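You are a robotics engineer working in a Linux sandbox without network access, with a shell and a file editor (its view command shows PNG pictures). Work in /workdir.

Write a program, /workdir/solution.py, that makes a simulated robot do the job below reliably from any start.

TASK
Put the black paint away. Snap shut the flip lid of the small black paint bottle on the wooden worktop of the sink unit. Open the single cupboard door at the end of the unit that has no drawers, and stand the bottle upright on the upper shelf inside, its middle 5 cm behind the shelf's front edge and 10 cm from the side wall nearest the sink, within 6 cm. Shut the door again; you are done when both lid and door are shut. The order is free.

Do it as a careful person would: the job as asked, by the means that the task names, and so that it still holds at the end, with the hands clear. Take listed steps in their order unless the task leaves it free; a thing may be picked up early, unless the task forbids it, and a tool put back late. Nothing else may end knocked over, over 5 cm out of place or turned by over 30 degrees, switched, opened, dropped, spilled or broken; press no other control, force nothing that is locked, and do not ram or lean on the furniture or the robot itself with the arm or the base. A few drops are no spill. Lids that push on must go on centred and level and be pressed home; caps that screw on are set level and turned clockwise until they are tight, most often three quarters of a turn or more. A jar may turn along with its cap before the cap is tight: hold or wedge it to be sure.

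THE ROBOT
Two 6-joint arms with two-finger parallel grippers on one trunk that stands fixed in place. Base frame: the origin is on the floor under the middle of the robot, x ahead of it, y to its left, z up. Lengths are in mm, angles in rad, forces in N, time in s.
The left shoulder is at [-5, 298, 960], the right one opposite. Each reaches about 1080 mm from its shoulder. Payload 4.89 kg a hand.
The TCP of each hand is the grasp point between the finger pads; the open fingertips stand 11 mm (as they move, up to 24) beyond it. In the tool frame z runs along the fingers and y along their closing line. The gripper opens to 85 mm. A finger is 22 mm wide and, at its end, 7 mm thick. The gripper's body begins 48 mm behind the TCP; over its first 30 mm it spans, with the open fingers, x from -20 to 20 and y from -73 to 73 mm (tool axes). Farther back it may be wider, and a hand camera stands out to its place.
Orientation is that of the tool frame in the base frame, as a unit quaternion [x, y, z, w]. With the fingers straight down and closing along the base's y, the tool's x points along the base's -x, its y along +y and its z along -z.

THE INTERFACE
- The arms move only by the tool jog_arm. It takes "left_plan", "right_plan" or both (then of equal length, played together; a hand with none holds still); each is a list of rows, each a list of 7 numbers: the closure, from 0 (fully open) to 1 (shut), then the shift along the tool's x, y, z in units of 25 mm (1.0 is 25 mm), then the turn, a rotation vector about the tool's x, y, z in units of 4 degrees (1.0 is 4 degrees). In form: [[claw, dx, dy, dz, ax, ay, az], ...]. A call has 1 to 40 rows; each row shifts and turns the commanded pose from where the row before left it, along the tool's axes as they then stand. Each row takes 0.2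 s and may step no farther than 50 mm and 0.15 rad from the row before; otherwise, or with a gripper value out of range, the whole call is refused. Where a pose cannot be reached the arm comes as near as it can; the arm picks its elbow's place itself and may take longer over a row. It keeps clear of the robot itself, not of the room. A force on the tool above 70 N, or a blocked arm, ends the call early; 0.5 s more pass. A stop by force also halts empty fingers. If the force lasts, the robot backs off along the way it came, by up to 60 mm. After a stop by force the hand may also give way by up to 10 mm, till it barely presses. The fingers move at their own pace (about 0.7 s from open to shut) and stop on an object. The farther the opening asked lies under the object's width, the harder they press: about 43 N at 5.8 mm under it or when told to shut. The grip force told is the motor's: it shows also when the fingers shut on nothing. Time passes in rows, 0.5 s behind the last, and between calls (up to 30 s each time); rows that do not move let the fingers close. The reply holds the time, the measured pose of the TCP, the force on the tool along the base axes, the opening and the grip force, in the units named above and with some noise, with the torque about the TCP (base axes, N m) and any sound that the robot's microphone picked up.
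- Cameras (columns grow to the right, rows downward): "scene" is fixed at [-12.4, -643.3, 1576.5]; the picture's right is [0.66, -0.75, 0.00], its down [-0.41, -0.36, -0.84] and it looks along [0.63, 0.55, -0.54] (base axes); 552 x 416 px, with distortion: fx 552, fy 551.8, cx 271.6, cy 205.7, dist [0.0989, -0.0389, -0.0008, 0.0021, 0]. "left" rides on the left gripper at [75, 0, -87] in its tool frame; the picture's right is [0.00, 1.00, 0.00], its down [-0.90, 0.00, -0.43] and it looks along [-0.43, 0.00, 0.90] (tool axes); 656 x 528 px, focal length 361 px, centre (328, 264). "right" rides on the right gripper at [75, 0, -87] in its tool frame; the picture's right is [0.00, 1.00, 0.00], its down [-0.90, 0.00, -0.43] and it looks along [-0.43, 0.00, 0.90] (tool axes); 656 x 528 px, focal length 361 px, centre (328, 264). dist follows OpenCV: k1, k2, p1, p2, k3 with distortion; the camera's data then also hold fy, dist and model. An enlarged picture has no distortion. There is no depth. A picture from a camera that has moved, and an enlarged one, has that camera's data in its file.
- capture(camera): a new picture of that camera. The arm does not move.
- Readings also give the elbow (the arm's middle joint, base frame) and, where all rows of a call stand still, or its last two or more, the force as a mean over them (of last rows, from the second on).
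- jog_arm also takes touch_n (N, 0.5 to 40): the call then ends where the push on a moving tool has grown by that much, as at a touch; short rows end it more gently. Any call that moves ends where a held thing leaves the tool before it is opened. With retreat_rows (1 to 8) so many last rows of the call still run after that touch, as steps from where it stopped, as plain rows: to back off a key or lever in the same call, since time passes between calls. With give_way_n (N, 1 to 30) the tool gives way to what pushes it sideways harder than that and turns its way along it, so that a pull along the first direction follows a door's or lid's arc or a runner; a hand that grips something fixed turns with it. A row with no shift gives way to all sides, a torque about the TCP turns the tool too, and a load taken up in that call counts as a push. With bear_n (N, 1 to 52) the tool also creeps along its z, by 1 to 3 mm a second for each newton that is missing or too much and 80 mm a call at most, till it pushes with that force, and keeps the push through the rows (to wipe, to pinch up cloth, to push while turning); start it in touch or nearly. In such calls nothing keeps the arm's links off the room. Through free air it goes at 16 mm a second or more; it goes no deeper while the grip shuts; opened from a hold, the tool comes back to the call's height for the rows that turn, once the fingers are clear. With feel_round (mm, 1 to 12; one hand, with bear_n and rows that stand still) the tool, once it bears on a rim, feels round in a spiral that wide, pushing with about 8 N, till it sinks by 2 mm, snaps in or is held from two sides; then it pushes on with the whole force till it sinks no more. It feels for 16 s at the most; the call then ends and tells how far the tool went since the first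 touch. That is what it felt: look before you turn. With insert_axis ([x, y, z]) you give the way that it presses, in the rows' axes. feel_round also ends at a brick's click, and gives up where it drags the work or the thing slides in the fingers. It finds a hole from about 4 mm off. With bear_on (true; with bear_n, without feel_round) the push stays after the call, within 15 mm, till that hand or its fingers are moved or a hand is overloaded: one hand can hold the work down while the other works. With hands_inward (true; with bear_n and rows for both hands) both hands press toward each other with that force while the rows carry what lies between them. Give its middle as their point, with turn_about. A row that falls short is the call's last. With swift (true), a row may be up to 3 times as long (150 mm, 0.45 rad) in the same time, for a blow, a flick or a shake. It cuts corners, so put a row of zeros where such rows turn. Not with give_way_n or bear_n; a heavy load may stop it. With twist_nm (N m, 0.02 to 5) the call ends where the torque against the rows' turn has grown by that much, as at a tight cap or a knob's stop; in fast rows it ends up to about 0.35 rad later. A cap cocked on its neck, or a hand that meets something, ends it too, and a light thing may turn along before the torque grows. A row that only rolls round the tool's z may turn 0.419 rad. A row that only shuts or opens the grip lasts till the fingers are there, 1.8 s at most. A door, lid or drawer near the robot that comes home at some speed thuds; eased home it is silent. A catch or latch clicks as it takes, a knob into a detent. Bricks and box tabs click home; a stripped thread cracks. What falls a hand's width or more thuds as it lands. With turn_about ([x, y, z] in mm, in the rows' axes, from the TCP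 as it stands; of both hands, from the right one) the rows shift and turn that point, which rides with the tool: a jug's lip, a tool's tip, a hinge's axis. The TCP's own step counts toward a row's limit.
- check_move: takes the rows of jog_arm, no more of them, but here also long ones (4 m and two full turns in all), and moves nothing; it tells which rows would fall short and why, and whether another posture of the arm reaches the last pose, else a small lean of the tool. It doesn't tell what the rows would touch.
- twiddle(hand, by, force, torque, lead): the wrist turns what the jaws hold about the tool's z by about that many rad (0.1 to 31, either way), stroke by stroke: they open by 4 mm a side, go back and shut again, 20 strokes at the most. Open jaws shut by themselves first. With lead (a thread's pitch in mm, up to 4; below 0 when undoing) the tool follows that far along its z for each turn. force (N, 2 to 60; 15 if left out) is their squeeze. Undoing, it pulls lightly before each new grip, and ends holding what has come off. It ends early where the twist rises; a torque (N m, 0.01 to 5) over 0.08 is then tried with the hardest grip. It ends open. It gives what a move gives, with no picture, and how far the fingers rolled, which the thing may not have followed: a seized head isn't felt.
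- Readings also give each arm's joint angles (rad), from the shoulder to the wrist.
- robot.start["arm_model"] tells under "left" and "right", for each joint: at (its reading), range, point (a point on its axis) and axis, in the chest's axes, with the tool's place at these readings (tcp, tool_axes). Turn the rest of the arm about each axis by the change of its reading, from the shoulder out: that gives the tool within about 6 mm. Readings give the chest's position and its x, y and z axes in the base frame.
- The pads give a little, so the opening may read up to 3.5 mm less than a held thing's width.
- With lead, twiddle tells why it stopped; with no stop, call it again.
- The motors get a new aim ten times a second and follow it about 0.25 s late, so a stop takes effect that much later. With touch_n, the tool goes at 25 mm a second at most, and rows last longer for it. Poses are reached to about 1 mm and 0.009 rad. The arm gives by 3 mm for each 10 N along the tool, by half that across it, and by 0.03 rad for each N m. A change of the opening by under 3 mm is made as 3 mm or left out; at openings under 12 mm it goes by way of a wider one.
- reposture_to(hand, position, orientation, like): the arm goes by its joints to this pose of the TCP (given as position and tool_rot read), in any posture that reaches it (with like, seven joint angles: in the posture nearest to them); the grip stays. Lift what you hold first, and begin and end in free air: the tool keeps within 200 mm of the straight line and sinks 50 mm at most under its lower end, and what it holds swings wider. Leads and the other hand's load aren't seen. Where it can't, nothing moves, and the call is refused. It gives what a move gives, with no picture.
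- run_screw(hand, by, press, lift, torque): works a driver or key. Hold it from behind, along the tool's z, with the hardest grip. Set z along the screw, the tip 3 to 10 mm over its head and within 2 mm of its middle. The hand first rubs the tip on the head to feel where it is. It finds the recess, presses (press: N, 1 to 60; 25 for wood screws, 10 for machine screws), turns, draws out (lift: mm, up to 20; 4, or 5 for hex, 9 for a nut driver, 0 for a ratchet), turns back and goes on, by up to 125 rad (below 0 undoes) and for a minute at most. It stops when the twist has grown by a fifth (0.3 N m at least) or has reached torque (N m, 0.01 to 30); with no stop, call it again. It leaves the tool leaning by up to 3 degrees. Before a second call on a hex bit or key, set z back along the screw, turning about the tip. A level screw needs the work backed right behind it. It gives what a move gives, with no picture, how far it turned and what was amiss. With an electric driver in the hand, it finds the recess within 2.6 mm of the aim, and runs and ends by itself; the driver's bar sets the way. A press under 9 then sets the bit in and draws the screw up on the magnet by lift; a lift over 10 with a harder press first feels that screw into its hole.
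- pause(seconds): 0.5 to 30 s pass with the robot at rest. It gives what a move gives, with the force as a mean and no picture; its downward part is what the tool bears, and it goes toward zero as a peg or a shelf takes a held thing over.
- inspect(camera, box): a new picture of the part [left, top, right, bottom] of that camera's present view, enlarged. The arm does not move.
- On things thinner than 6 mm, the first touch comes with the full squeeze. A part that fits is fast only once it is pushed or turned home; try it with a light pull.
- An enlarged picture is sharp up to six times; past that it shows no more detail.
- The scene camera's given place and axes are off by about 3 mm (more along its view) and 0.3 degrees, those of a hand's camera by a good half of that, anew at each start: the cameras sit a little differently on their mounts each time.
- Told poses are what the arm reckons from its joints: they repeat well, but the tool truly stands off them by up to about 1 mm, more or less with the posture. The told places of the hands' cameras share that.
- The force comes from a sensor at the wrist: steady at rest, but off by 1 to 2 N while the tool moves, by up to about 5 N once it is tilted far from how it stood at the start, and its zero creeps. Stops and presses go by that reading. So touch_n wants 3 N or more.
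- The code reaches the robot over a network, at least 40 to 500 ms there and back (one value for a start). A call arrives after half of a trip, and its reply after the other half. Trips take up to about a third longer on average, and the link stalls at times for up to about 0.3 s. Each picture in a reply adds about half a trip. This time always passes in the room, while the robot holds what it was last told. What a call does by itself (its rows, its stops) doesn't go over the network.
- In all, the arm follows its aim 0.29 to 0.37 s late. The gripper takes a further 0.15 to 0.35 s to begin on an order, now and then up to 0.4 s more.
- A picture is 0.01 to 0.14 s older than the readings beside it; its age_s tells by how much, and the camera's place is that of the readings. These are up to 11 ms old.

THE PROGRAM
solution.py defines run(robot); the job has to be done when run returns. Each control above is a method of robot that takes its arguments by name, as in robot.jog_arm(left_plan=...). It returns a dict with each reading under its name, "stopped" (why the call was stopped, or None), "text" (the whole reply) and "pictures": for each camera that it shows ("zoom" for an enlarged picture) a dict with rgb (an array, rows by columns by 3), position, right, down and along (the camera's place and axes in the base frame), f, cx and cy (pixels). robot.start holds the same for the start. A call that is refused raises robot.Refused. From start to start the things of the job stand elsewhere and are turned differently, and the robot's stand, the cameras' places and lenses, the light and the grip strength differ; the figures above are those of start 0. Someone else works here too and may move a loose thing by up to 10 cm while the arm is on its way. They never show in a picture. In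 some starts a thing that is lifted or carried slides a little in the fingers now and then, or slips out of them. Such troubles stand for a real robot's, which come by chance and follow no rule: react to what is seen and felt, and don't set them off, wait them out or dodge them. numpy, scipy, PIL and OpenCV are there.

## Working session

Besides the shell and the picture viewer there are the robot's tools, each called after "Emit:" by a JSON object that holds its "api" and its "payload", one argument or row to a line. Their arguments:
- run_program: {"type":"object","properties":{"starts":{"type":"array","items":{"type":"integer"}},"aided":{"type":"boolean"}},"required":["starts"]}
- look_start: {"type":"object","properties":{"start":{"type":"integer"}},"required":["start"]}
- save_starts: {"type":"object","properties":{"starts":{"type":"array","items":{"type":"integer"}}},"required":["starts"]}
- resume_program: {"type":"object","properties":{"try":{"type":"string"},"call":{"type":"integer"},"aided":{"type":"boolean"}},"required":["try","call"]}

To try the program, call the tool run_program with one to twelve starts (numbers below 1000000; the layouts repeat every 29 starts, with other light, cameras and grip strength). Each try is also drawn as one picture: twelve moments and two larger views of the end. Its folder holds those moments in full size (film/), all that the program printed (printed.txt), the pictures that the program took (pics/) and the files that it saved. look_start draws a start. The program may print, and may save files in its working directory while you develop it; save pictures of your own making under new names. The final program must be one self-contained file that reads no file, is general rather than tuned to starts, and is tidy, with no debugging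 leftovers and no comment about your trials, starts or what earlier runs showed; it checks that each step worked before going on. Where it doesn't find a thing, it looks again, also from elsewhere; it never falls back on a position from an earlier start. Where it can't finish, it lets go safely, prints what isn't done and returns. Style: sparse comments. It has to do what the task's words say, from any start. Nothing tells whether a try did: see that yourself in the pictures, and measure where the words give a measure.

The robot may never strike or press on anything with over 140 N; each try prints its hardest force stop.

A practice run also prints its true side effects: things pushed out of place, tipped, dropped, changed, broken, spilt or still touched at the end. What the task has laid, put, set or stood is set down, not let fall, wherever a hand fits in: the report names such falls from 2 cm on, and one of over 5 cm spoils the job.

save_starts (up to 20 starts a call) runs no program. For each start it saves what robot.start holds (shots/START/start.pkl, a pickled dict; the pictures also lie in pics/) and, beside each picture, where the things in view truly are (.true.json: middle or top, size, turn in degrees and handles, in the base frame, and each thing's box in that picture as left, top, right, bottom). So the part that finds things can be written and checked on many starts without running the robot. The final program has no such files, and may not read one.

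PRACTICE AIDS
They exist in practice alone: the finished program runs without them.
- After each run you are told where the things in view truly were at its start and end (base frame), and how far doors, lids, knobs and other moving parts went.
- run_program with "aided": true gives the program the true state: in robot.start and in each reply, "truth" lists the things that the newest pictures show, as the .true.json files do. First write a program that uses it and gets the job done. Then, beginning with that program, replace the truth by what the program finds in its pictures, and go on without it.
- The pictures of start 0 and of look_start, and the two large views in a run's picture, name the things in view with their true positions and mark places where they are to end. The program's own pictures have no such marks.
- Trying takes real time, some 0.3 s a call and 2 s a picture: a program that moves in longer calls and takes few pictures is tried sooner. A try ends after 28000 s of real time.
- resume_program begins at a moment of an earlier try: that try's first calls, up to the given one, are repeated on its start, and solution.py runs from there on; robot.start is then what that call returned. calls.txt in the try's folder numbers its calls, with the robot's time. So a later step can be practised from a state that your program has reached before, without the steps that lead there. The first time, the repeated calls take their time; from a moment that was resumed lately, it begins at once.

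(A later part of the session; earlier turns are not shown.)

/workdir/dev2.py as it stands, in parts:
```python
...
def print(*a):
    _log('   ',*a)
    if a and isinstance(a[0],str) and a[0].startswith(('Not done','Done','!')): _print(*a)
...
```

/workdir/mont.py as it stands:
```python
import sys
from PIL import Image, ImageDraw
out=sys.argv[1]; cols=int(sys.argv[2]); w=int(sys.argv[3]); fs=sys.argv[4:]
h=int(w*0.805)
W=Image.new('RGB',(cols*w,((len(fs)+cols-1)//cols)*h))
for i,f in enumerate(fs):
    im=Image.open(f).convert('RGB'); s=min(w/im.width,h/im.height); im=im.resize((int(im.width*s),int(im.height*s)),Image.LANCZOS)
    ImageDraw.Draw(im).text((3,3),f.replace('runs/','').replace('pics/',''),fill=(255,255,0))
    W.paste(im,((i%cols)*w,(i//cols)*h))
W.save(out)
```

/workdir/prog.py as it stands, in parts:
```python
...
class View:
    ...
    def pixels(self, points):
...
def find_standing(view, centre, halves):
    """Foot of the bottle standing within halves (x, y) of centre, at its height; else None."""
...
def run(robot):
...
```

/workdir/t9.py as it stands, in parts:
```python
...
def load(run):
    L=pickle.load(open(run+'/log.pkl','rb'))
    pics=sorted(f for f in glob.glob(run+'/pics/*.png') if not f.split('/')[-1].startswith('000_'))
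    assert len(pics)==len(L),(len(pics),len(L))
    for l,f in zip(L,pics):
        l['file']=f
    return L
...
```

Emit:
{"api": "run_program", "payload": {
  "starts": [609911,44499,521173,20,21,22,23,24,25,26,27,28]
}}

```text
start 609911: the program ran to its end; ended at 197 s after 103 calls; force stops 0; side effects: none; picture: runs/032_start609911/film.png
truly, at the start (base frame, mm): black paint flip lid middle [726.0, -184.0, 1016.0], turned to 110.0 degrees (shut 0.0, open 165.0); wash-up unit cupboard door middle [727.0, 58.0, 510.0], turned to 0.0 degrees (shut 0.0, open 94.0); black paint bottle middle [748.0, -184.0, 956.0], turned 91.0 degrees; black paint bottle's cap middle [748.0, -184.0, 999.0], turned 91.0 degrees
truly, at the end (base frame, mm): wash-up unit cupboard door middle [727.0, 58.0, 510.0], turned to -0.0 degrees (shut 0.0, open 94.0)
truly, parts that move: black paint flip lid turns from 0 (shut) to 165 (open) degrees: 110 at the start, -0 to 110 on the way, -0 at the end; wash-up unit cupboard door turns from 0 (shut) to 94 (open) degrees: 0 at the start, 0 to 75.4 on the way, -0 at the end; left wash-up unit sink cupboard door turns from 0 (shut) to 94 (open) degrees: 0 at the start, 0 to 0 on the way, 0 at the end
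Done: lid shut, bottle on the shelf, door shut.

start 44499: the program ran to its end; ended at 169 s after 90 calls; force stops 0; side effects: none; picture: runs/032_start44499/film.png
truly, at the start (base frame, mm): black paint flip lid middle [766.0, -134.0, 1016.0], turned to 110.0 degrees (shut 0.0, open 165.0); wash-up unit cupboard door middle [777.0, 108.0, 510.0], turned to 0.0 degrees (shut 0.0, open 94.0); black paint bottle middle [785.0, -124.0, 956.0], turned 117.0 degrees; black paint bottle's cap middle [785.0, -124.0, 999.0], turned 117.0 degrees
truly, at the end (base frame, mm): wash-up unit cupboard door middle [777.0, 108.0, 510.0], turned to -0.0 degrees (shut 0.0, open 94.0)
truly, parts that move: black paint flip lid turns from 0 (shut) to 165 (open) degrees: 110 at the start, -0 to 110 on the way, -0 at the end; wash-up unit cupboard door turns from 0 (shut) to 94 (open) degrees: 0 at the start, 0 to 79.5 on the way, -0 at the end; left wash-up unit sink cupboard door turns from 0 (shut) to 94 (open) degrees: 0 at the start, 0 to 0 on the way, 0 at the end
Done: lid shut, bottle on the shelf, door shut.

start 521173: the program ran to its end; ended at 172 s after 83 calls; force stops 0; side effects: none; picture: runs/032_start521173/film.png
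truly, at the start (base frame, mm): black paint flip lid middle [715.0, -129.0, 1016.0], turned to 110.0 degrees (shut 0.0, open 165.0); wash-up unit cupboard door middle [727.0, 108.0, 510.0], turned to 0.0 degrees (shut 0.0, open 94.0); black paint bottle middle [737.0, -128.0, 956.0], turned 91.0 degrees; black paint bottle's cap middle [737.0, -128.0, 999.0], turned 91.0 degrees
truly, at the end (base frame, mm): wash-up unit cupboard door middle [727.0, 108.0, 510.0], turned to -0.0 degrees (shut 0.0, open 94.0)
truly, parts that move: black paint flip lid turns from 0 (shut) to 165 (open) degrees: 110 at the start, -0 to 110 on the way, -0 at the end; wash-up unit cupboard door turns from 0 (shut) to 94 (open) degrees: 0 at the start, 0 to 76.2 on the way, -0 at the end; left wash-up unit sink cupboard door turns from 0 (shut) to 94 (open) degrees: 0 at the start, 0 to 0 on the way, 0 at the end
Done: lid shut, bottle on the shelf, door shut.

start 20: the program ran to its end; ended at 159 s after 89 calls; force stops 0; side effects: none; picture: runs/032_start20/film.png
truly, at the start (base frame, mm): black paint flip lid middle [747.0, -105.0, 1016.0], turned to 110.0 degrees (shut 0.0, open 165.0); wash-up unit cupboard door middle [727.0, 108.0, 510.0], turned to 0.0 degrees (shut 0.0, open 94.0); black paint bottle middle [727.0, -112.0, 956.0], turned -71.0 degrees; black paint bottle's cap middle [727.0, -112.0, 999.0], turned -71.0 degrees
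truly, at the end (base frame, mm): wash-up unit cupboard door middle [727.0, 108.0, 510.0], turned to -0.0 degrees (shut 0.0, open 94.0)
truly, parts that move: black paint flip lid turns from 0 (shut) to 165 (open) degrees: 110 at the start, -0 to 110 on the way, -0 at the end; wash-up unit cupboard door turns from 0 (shut) to 94 (open) degrees: 0 at the start, 0 to 77.2 on the way, -0 at the end; left wash-up unit sink cupboard door turns from 0 (shut) to 94 (open) degrees: 0 at the start, 0 to 0 on the way, 0 at the end
Done: lid shut, bottle on the shelf, door shut.

start 21: the program ran to its end; ended at 160 s after 92 calls; force stops 0; side effects: none; picture: runs/032_start21/film.png
truly, at the start (base frame, mm): black paint flip lid middle [699.0, -331.0, 1016.0], turned to 110.0 degrees (shut 0.0, open 165.0); wash-up unit cupboard door middle [727.0, 58.0, 510.0], turned to 0.0 degrees (shut 0.0, open 94.0); black paint bottle middle [720.0, -331.0, 956.0], turned 90.0 degrees; black paint bottle's cap middle [720.0, -331.0, 999.0], turned 90.0 degrees
truly, at the end (base frame, mm): wash-up unit cupboard door middle [727.0, 58.0, 510.0], turned to -0.0 degrees (shut 0.0, open 94.0)
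truly, parts that move: black paint flip lid turns from 0 (shut) to 165 (open) degrees: 110 at the start, -0 to 110 on the way, -0 at the end; wash-up unit cupboard door turns from 0 (shut) to 94 (open) degrees: 0 at the start, 0 to 77.7 on the way, -0 at the end; left wash-up unit sink cupboard door turns from 0 (shut) to 94 (open) degrees: 0 at the start, 0 to 0 on the way, 0 at the end
Done: lid shut, bottle on the shelf, door shut.

start 22: the program ran to its end; ended at 162 s after 89 calls; force stops 0; side effects: none; picture: runs/032_start22/film.png
truly, at the start (base frame, mm): black paint flip lid middle [728.0, -120.0, 1016.0], turned to 110.0 degrees (shut 0.0, open 165.0); wash-up unit cupboard door middle [727.0, 158.0, 510.0], turned to 0.0 degrees (shut 0.0, open 94.0); black paint bottle middle [707.0, -117.0, 956.0], turned -97.0 degrees; black paint bottle's cap middle [707.0, -117.0, 999.0], turned -97.0 degrees
truly, at the end (base frame, mm): wash-up unit cupboard door middle [727.0, 157.0, 510.0], turned to 0.0 degrees (shut 0.0, open 94.0)
truly, parts that move: black paint flip lid turns from 0 (shut) to 165 (open) degrees: 110 at the start, -0 to 110 on the way, -0 at the end; wash-up unit cupboard door turns from 0 (shut) to 94 (open) degrees: 0 at the start, 0 to 76.5 on the way, 0 at the end; left wash-up unit sink cupboard door turns from 0 (shut) to 94 (open) degrees: 0 at the start, 0 to 0 on the way, 0 at the end
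Done: lid shut, bottle on the shelf, door shut.

start 23: the program ran to its end; ended at 226 s after 110 calls; force stops 0; side effects: none; picture: runs/032_start23/film.png
truly, at the start (base frame, mm): black paint flip lid middle [734.0, -144.0, 1016.0], turned to 110.0 degrees (shut 0.0, open 165.0); wash-up unit cupboard door middle [727.0, 108.0, 510.0], turned to 0.0 degrees (shut 0.0, open 94.0); black paint bottle middle [745.0, -126.0, 956.0], turned 149.0 degrees; black paint bottle's cap middle [745.0, -126.0, 999.0], turned 149.0 degrees
truly, at the end (base frame, mm): wash-up unit cupboard door middle [727.0, 108.0, 510.0], turned to 0.0 degrees (shut 0.0, open 94.0)
truly, parts that move: black paint flip lid turns from 0 (shut) to 165 (open) degrees: 110 at the start, -0 to 110 on the way, -0 at the end; wash-up unit cupboard door turns from 0 (shut) to 94 (open) degrees: 0 at the start, 0 to 74.5 on the way, 0 at the end; left wash-up unit sink cupboard door turns from 0 (shut) to 94 (open) degrees: 0 at the start, 0 to 0 on the way, 0 at the end
Done: lid shut, bottle on the shelf, door shut.

start 24: the program ran to its end; ended at 165 s after 84 calls; force stops 0; side effects: none; picture: runs/032_start24/film.png
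truly, at the start (base frame, mm): black paint flip lid middle [774.0, -162.0, 1016.0], turned to 110.0 degrees (shut 0.0, open 165.0); wash-up unit cupboard door middle [777.0, 8.0, 510.0], turned to 0.0 degrees (shut 0.0, open 94.0); black paint bottle middle [783.0, -182.0, 956.0], turned 24.0 degrees
truly, at the end (base frame, mm): wash-up unit cupboard door middle [777.0, 8.0, 510.0], turned to 0.0 degrees (shut 0.0, open 94.0)
truly, parts that move: black paint flip lid turns from 0 (shut) to 165 (open) degrees: 110 at the start, -0 to 110 on the way, -0 at the end; wash-up unit cupboard door turns from 0 (shut) to 94 (open) degrees: 0 at the start, 0 to 79.7 on the way, 0 at the end; left wash-up unit sink cupboard door turns from 0 (shut) to 94 (open) degrees: 0 at the start, 0 to 0 on the way, 0 at the end
Done: lid shut, bottle on the shelf, door shut.

start 25: the program ran to its end; ended at 174 s after 93 calls; force stops 0; side effects: none; picture: runs/032_start25/film.png
truly, at the start (base frame, mm): black paint flip lid middle [677.0, -171.0, 1016.0], turned to 110.0 degrees (shut 0.0, open 165.0); wash-up unit cupboard door middle [677.0, 108.0, 510.0], turned to 0.0 degrees (shut 0.0, open 94.0); black paint bottle middle [671.0, -150.0, 956.0], turned -163.0 degrees; black paint bottle's cap middle [671.0, -150.0, 999.0], turned -163.0 degrees; rag middle [839.0, 151.0, 913.0], its own corners [[1016.0, -7.0, 914.0], [995.0, 316.0, 913.0], [673.0, 302.0, 914.0], [693.0, -21.0, 913.0]], 100% lying open
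truly, at the end (base frame, mm): wash-up unit cupboard door middle [677.0, 107.0, 510.0], turned to 0.0 degrees (shut 0.0, open 94.0)
truly, parts that move: black paint flip lid turns from 0 (shut) to 165 (open) degrees: 110 at the start, -0 to 110 on the way, -0 at the end; wash-up unit cupboard door turns from 0 (shut) to 94 (open) degrees: 0 at the start, 0 to 60.6 on the way, 0 at the end; left wash-up unit sink cupboard door turns from 0 (shut) to 94 (open) degrees: 0 at the start, 0 to 0 on the way, 0 at the end
Done: lid shut, bottle on the shelf, door shut.

start 26: the program ran to its end; ended at 164 s after 92 calls; force stops 0; side effects: none; picture: runs/032_start26/film.png
truly, at the start (base frame, mm): black paint flip lid middle [787.0, -194.0, 1016.0], turned to 110.0 degrees (shut 0.0, open 165.0); wash-up unit cupboard door middle [777.0, 108.0, 510.0], turned to 0.0 degrees (shut 0.0, open 94.0); black paint bottle middle [789.0, -172.0, 956.0], turned 175.0 degrees; black paint bottle's cap middle [789.0, -172.0, 999.0], turned 175.0 degrees
truly, at the end (base frame, mm): wash-up unit cupboard door middle [777.0, 108.0, 510.0], turned to -0.0 degrees (shut 0.0, open 94.0)
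truly, parts that move: black paint flip lid turns from 0 (shut) to 165 (open) degrees: 110 at the start, -0 to 110 on the way, -0 at the end; wash-up unit cupboard door turns from 0 (shut) to 94 (open) degrees: 0 at the start, 0 to 79.6 on the way, -0 at the end; left wash-up unit sink cupboard door turns from 0 (shut) to 94 (open) degrees: 0 at the start, 0 to 0 on the way, 0 at the end
Done: lid shut, bottle on the shelf, door shut.

start 27: the program ran to its end; ended at 186 s after 83 calls; force stops 0; side effects: none; picture: runs/032_start27/film.png
truly, at the start (base frame, mm): black paint flip lid middle [828.0, -201.0, 1016.0], turned to 110.0 degrees (shut 0.0, open 165.0); wash-up unit cupboard door middle [827.0, 58.0, 510.0], turned to 0.0 degrees (shut 0.0, open 94.0); black paint bottle middle [818.0, -220.0, 956.0], turned -28.0 degrees
truly, at the end (base frame, mm): wash-up unit cupboard door middle [827.0, 58.0, 510.0], turned to 0.0 degrees (shut 0.0, open 94.0)
truly, parts that move: black paint flip lid turns from 0 (shut) to 165 (open) degrees: 110 at the start, -0 to 110 on the way, -0 at the end; wash-up unit cupboard door turns from 0 (shut) to 94 (open) degrees: 0 at the start, 0 to 79.8 on the way, 0 at the end; left wash-up unit sink cupboard door turns from 0 (shut) to 94 (open) degrees: 0 at the start, 0 to 0 on the way, 0 at the end
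Done: lid shut, bottle on the shelf, door shut.

start 28: the program ran to its end; ended at 188 s after 103 calls; force stops 0; side effects: none; picture: runs/032_start28/film.png
truly, at the start (base frame, mm): black paint flip lid middle [784.0, -191.0, 1016.0], turned to 110.0 degrees (shut 0.0, open 165.0); wash-up unit cupboard door middle [777.0, 108.0, 510.0], turned to 0.0 degrees (shut 0.0, open 94.0); black paint bottle middle [800.0, -177.0, 956.0], turned 132.0 degrees; black paint bottle's cap middle [800.0, -177.0, 999.0], turned 132.0 degrees
truly, at the end (base frame, mm): wash-up unit cupboard door middle [777.0, 108.0, 510.0], turned to 0.0 degrees (shut 0.0, open 94.0)
truly, parts that move: black paint flip lid turns from 0 (shut) to 165 (open) degrees: 110 at the start, -0 to 110 on the way, -0 at the end; wash-up unit cupboard door turns from 0 (shut) to 94 (open) degrees: 0 at the start, 0 to 79.9 on the way, 0 at the end; left wash-up unit sink cupboard door turns from 0 (shut) to 94 (open) degrees: 0 at the start, 0 to 0 on the way, 0 at the end
Done: lid shut, bottle on the shelf, door shut.
```

```bash
cd /workdir && cat runs/032_start20/pics/$(ls runs/032_start20/pics | grep right.json | tail -1); echo; cat > verify.py <<'E'
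import glob,json,numpy as np,cv2,subprocess
from PIL import Image
import prog as P
door={609911:(727,58),44499:(777,108),521173:(727,108),20:(727,108),21:(727,58),22:(727,158),23:(727,108),24:(777,8),25:(677,108),26:(777,108),27:(827,58),28:(777,108)}
fs=[]
for s,(dx,dy) in door.items():
    f=sorted(glob.glob(f'runs/032_start{s}/pics/*_right.png'))[-1]
    j=json.load(open(f[:-3]+'json')); rgb=np.array(Image.open(f).convert('RGB'))
    pic=dict(j); pic['rgb']=rgb
    v=P.View(pic); o=np.array([dx-9.,dy+250.,0.])
    goal=o+[P.SHELF_FRONT+50,P.SIDE_WALL+100,P.SHELF_Z]
    foot=P.find_standing(v,goal,(80.,80.))
    print(s,f.split('/')[-1],'behind front %.0f, from wall %.0f, off goal %.0f'%(foot[0]-o[0]-P.SHELF_FRONT,foot[1]-o[1]-P.SIDE_WALL,np.linalg.norm(foot-goal)))
    im=np.clip(255*(rgb/255.)**0.6,0,255).astype(np.uint8).copy()
    def line(a,b,c):
        for q in v.pixels(np.linspace(o+a,o+b,25)): cv2.circle(im,tuple(int(round(t)) for t in q),2,c,-1)
    line([P.SHELF_FRONT,P.SIDE_WALL,P.SHELF_Z],[P.SHELF_FRONT,-250,P.SHELF_Z],(0,255,0))
    line([P.SHELF_FRONT,P.SIDE_WALL,P.SHELF_Z],[400,P.SIDE_WALL,P.SHELF_Z],(255,0,0))
    Image.fromarray(im).save(f'/tmp/v{s}.png'); fs.append(f'/tmp/v{s}.png')
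subprocess.run(['python','mont.py','/tmp/m.png','4','450']+fs)
E
python verify.py; cmp prog.py solution.py && echo same
```

```text
{"position": [613.2, -64.7, 648.1], "right": [0.2049, -0.9788, -0.0051], "down": [-0.4709, -0.094, -0.8771], "along": [0.858, 0.1821, -0.4802], "f": 360.6, "cx": 328.0, "cy": 264.0, "age_s": 0.029}
609911 103_right.png behind front 48, from wall 102, off goal 3
44499 088_right.png behind front 53, from wall 98, off goal 4
521173 083_right.png behind front 49, from wall 99, off goal 2
20 087_right.png behind front 50, from wall 100, off goal 0
21 088_right.png behind front 51, from wall 100, off goal 1
22 085_right.png behind front 54, from wall 102, off goal 4
23 113_right.png behind front 39, from wall 98, off goal 11
24 079_right.png behind front 51, from wall 97, off goal 3
25 092_right.png behind front 46, from wall 104, off goal 6
26 091_right.png behind front 49, from wall 101, off goal 2
27 080_right.png behind front 55, from wall 96, off goal 6
28 103_right.png behind front 50, from wall 98, off goal 2
same
```

View /tmp/m.png

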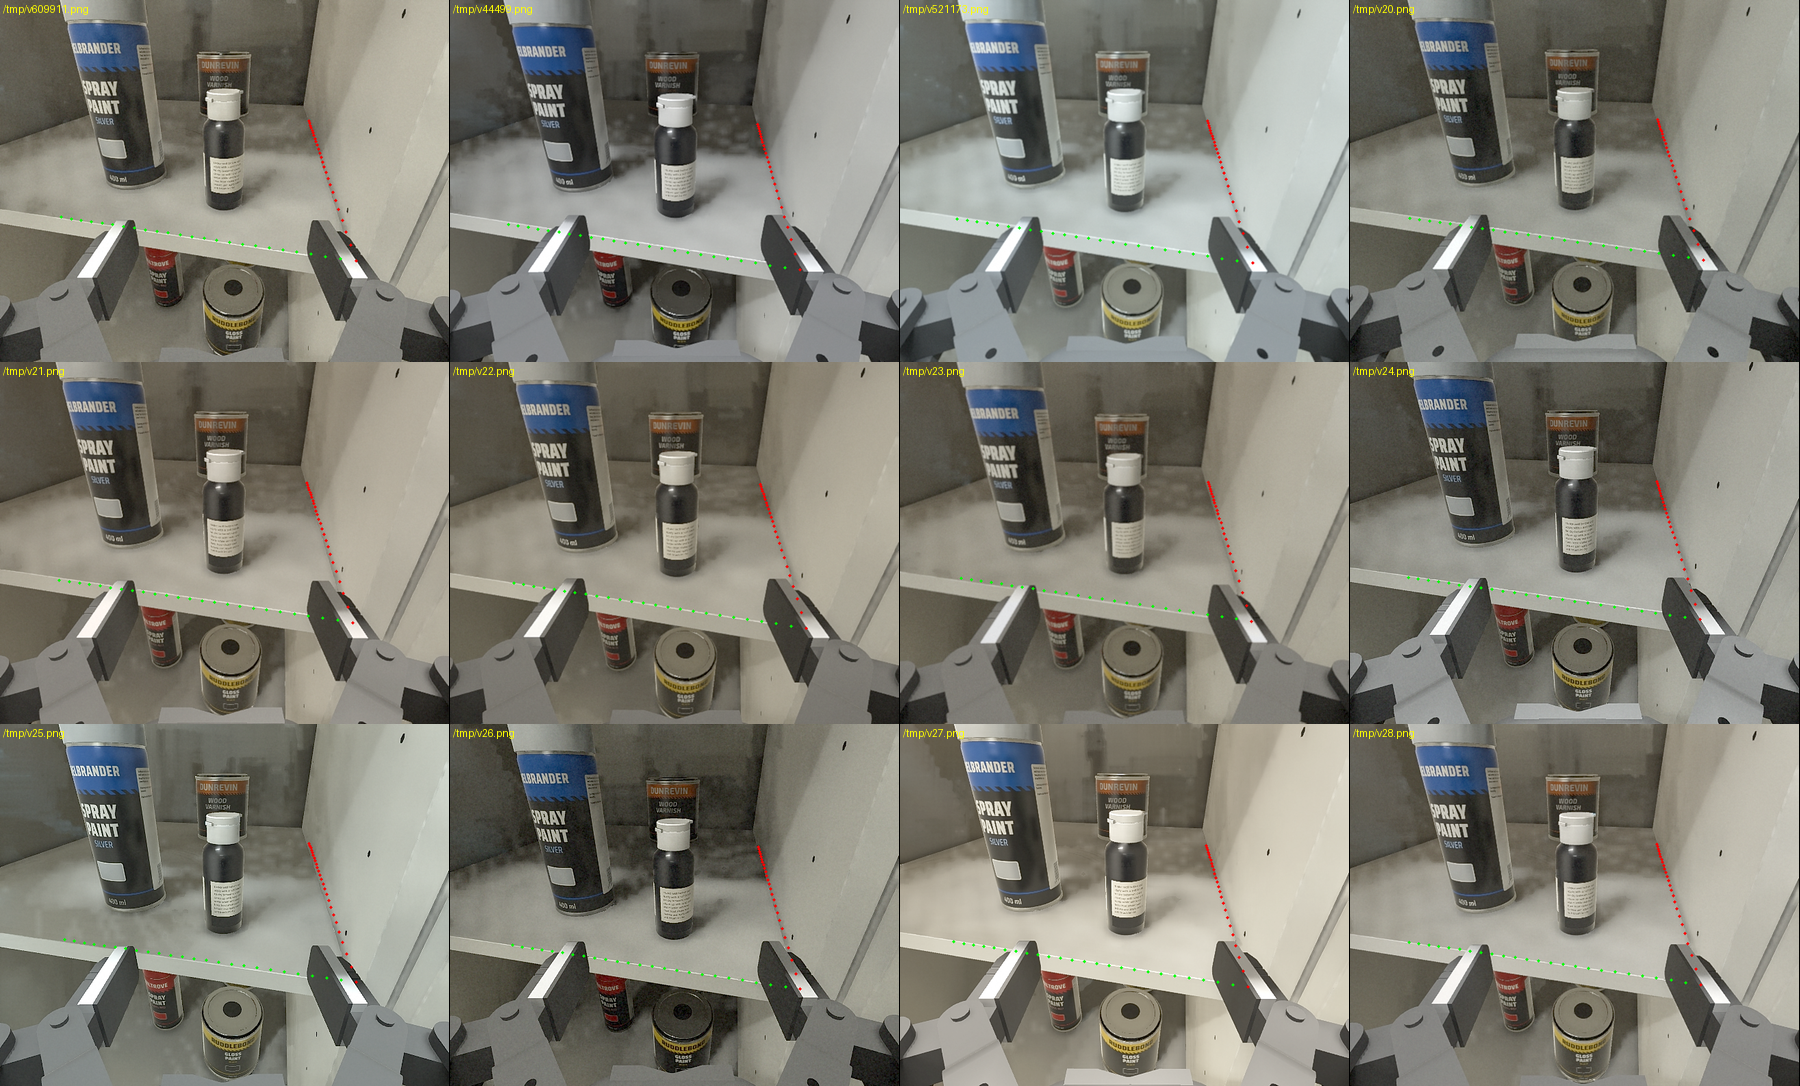

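View /workdir/runs/032_start25/film.png

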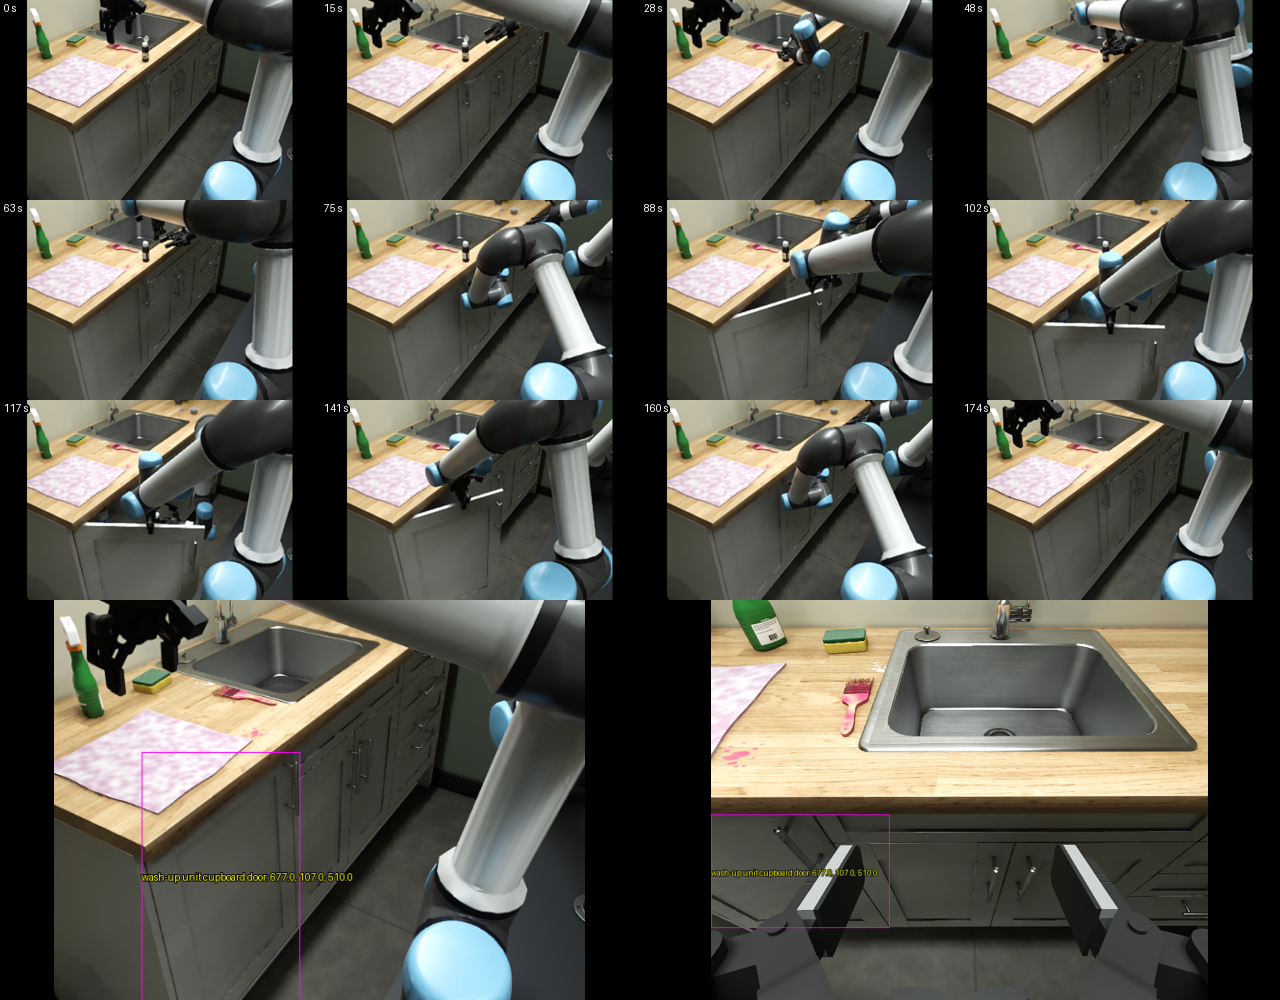

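```bash
cd /workdir && cat > holds.py <<'E'
import glob,json,numpy as np,subprocess
from PIL import Image
import prog as P
C=np.array([[0,1,0],[-0.9,0,-0.43],[-0.43,0,0.9]]); C/=np.linalg.norm(C,axis=1)[:,None]
fs=[]
for r in sorted(glob.glob('runs/032_*'),key=lambda s:int(s.split('start')[1])):
    ps=sorted(glob.glob(r+'/pics/*_right.png'))
    print(r[5:],len(ps),'right pictures',len(glob.glob(r+'/pics/*_left.png')),'left')
    fs+= [ps[-4],ps[-2]]
subprocess.run(['python','mont.py','/tmp/m.png','6','300']+fs)
subprocess.run(['python','mont.py','/tmp/m2.png','5','360']+sorted(glob.glob('runs/032_start23/pics/*_right.png'))[1:])
E
python holds.py
```

```text
032_start20 14 right pictures 5 left
032_start21 14 right pictures 5 left
032_start22 14 right pictures 5 left
032_start23 19 right pictures 5 left
032_start24 13 right pictures 5 left
032_start25 15 right pictures 5 left
032_start26 15 right pictures 5 left
032_start27 13 right pictures 5 left
032_start28 18 right pictures 5 left
032_start44499 14 right pictures 5 left
032_start521173 14 right pictures 5 left
032_start609911 18 right pictures 5 left
```

View /tmp/m.png

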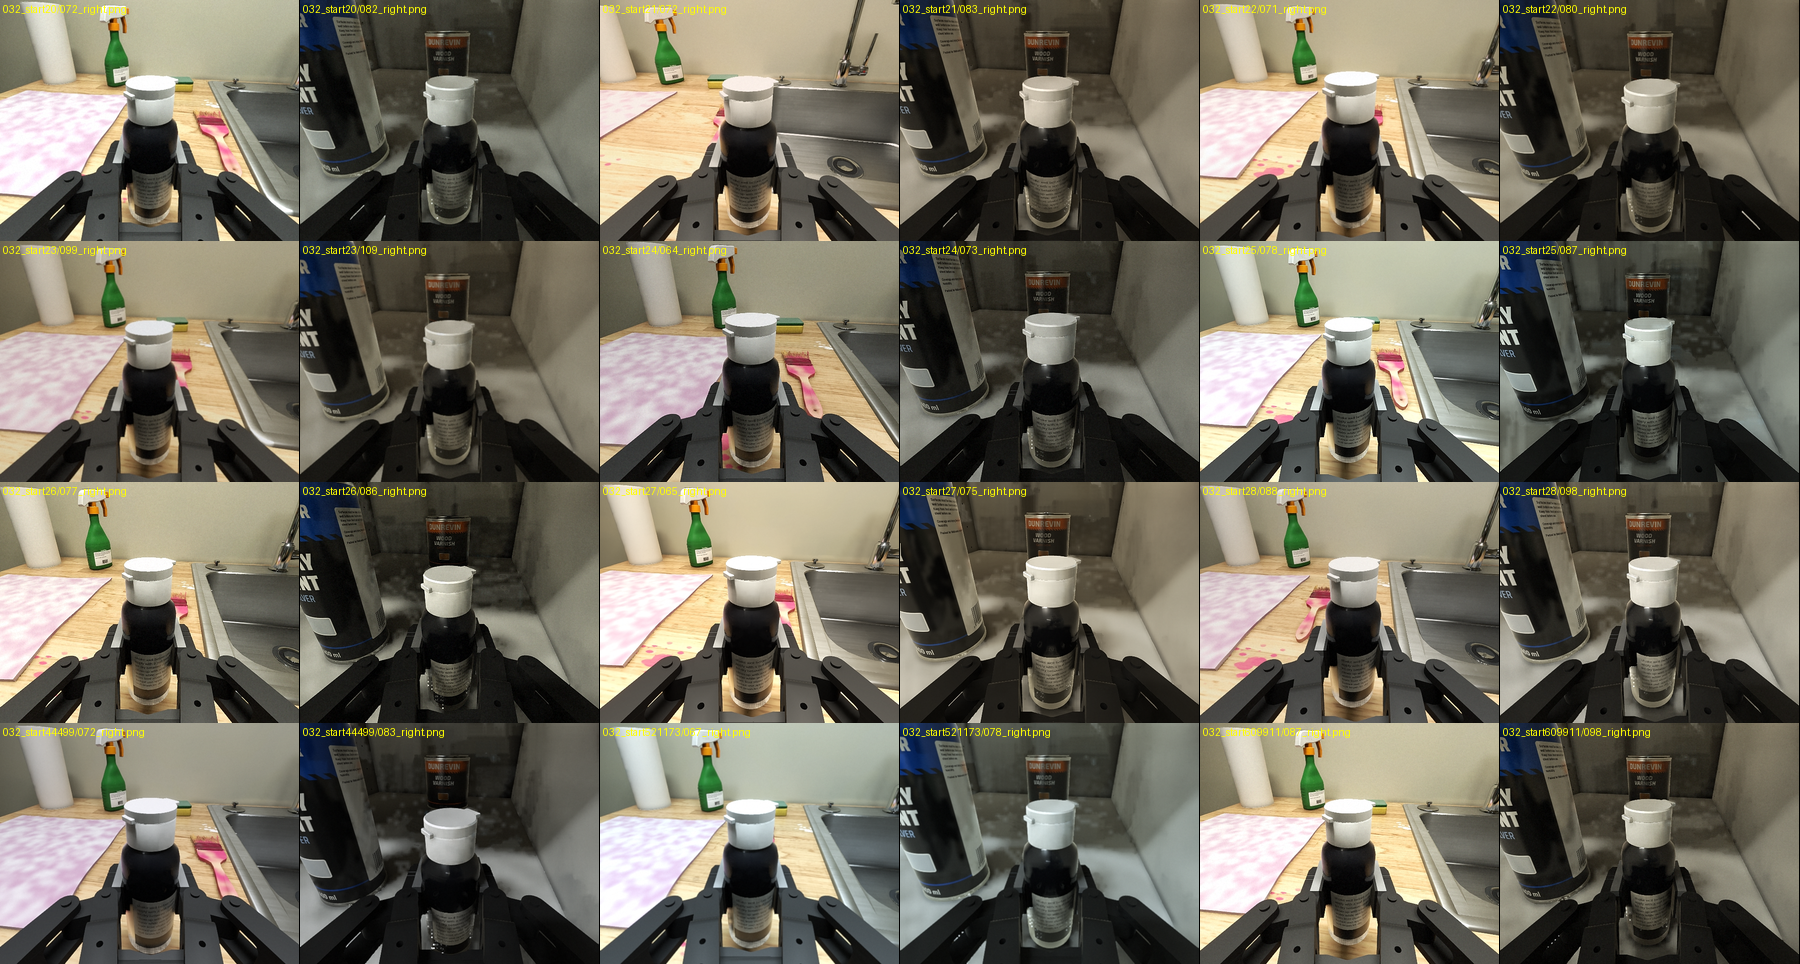

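View /tmp/m2.png

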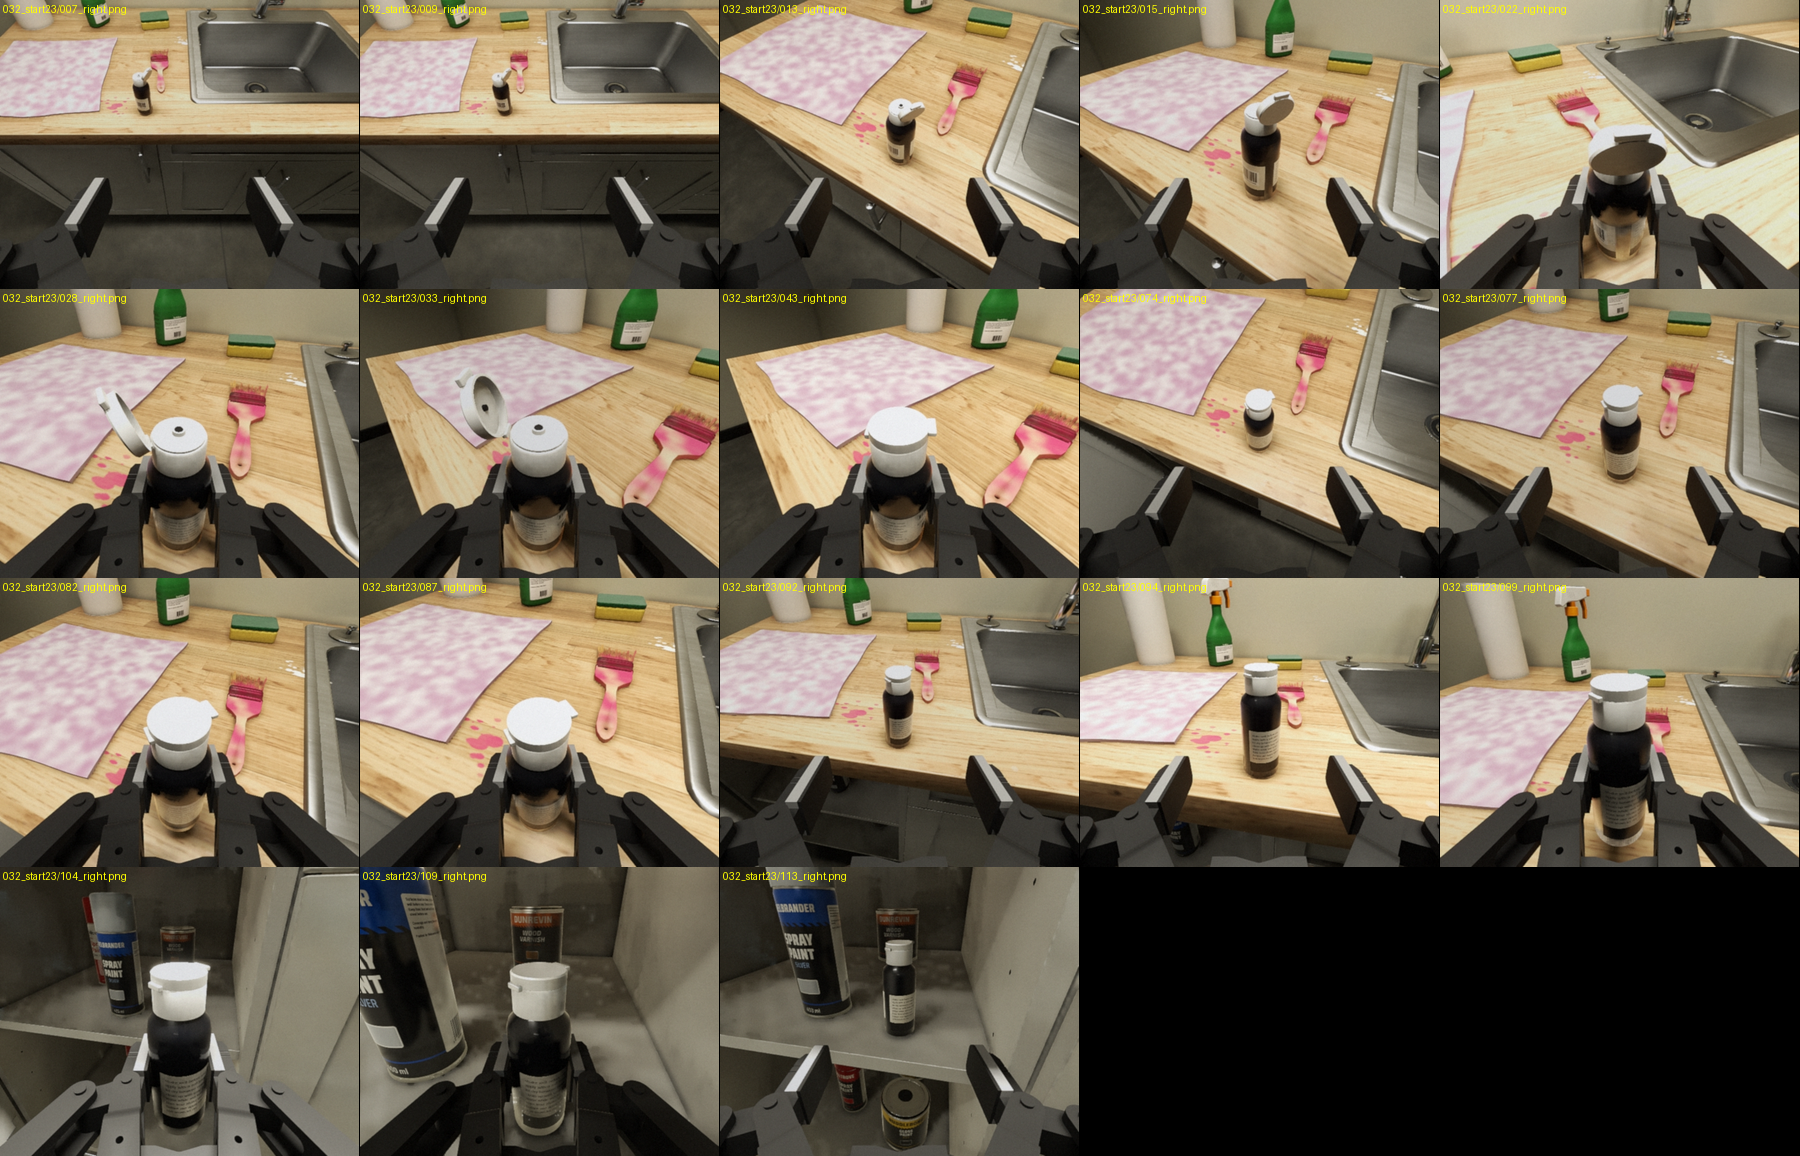

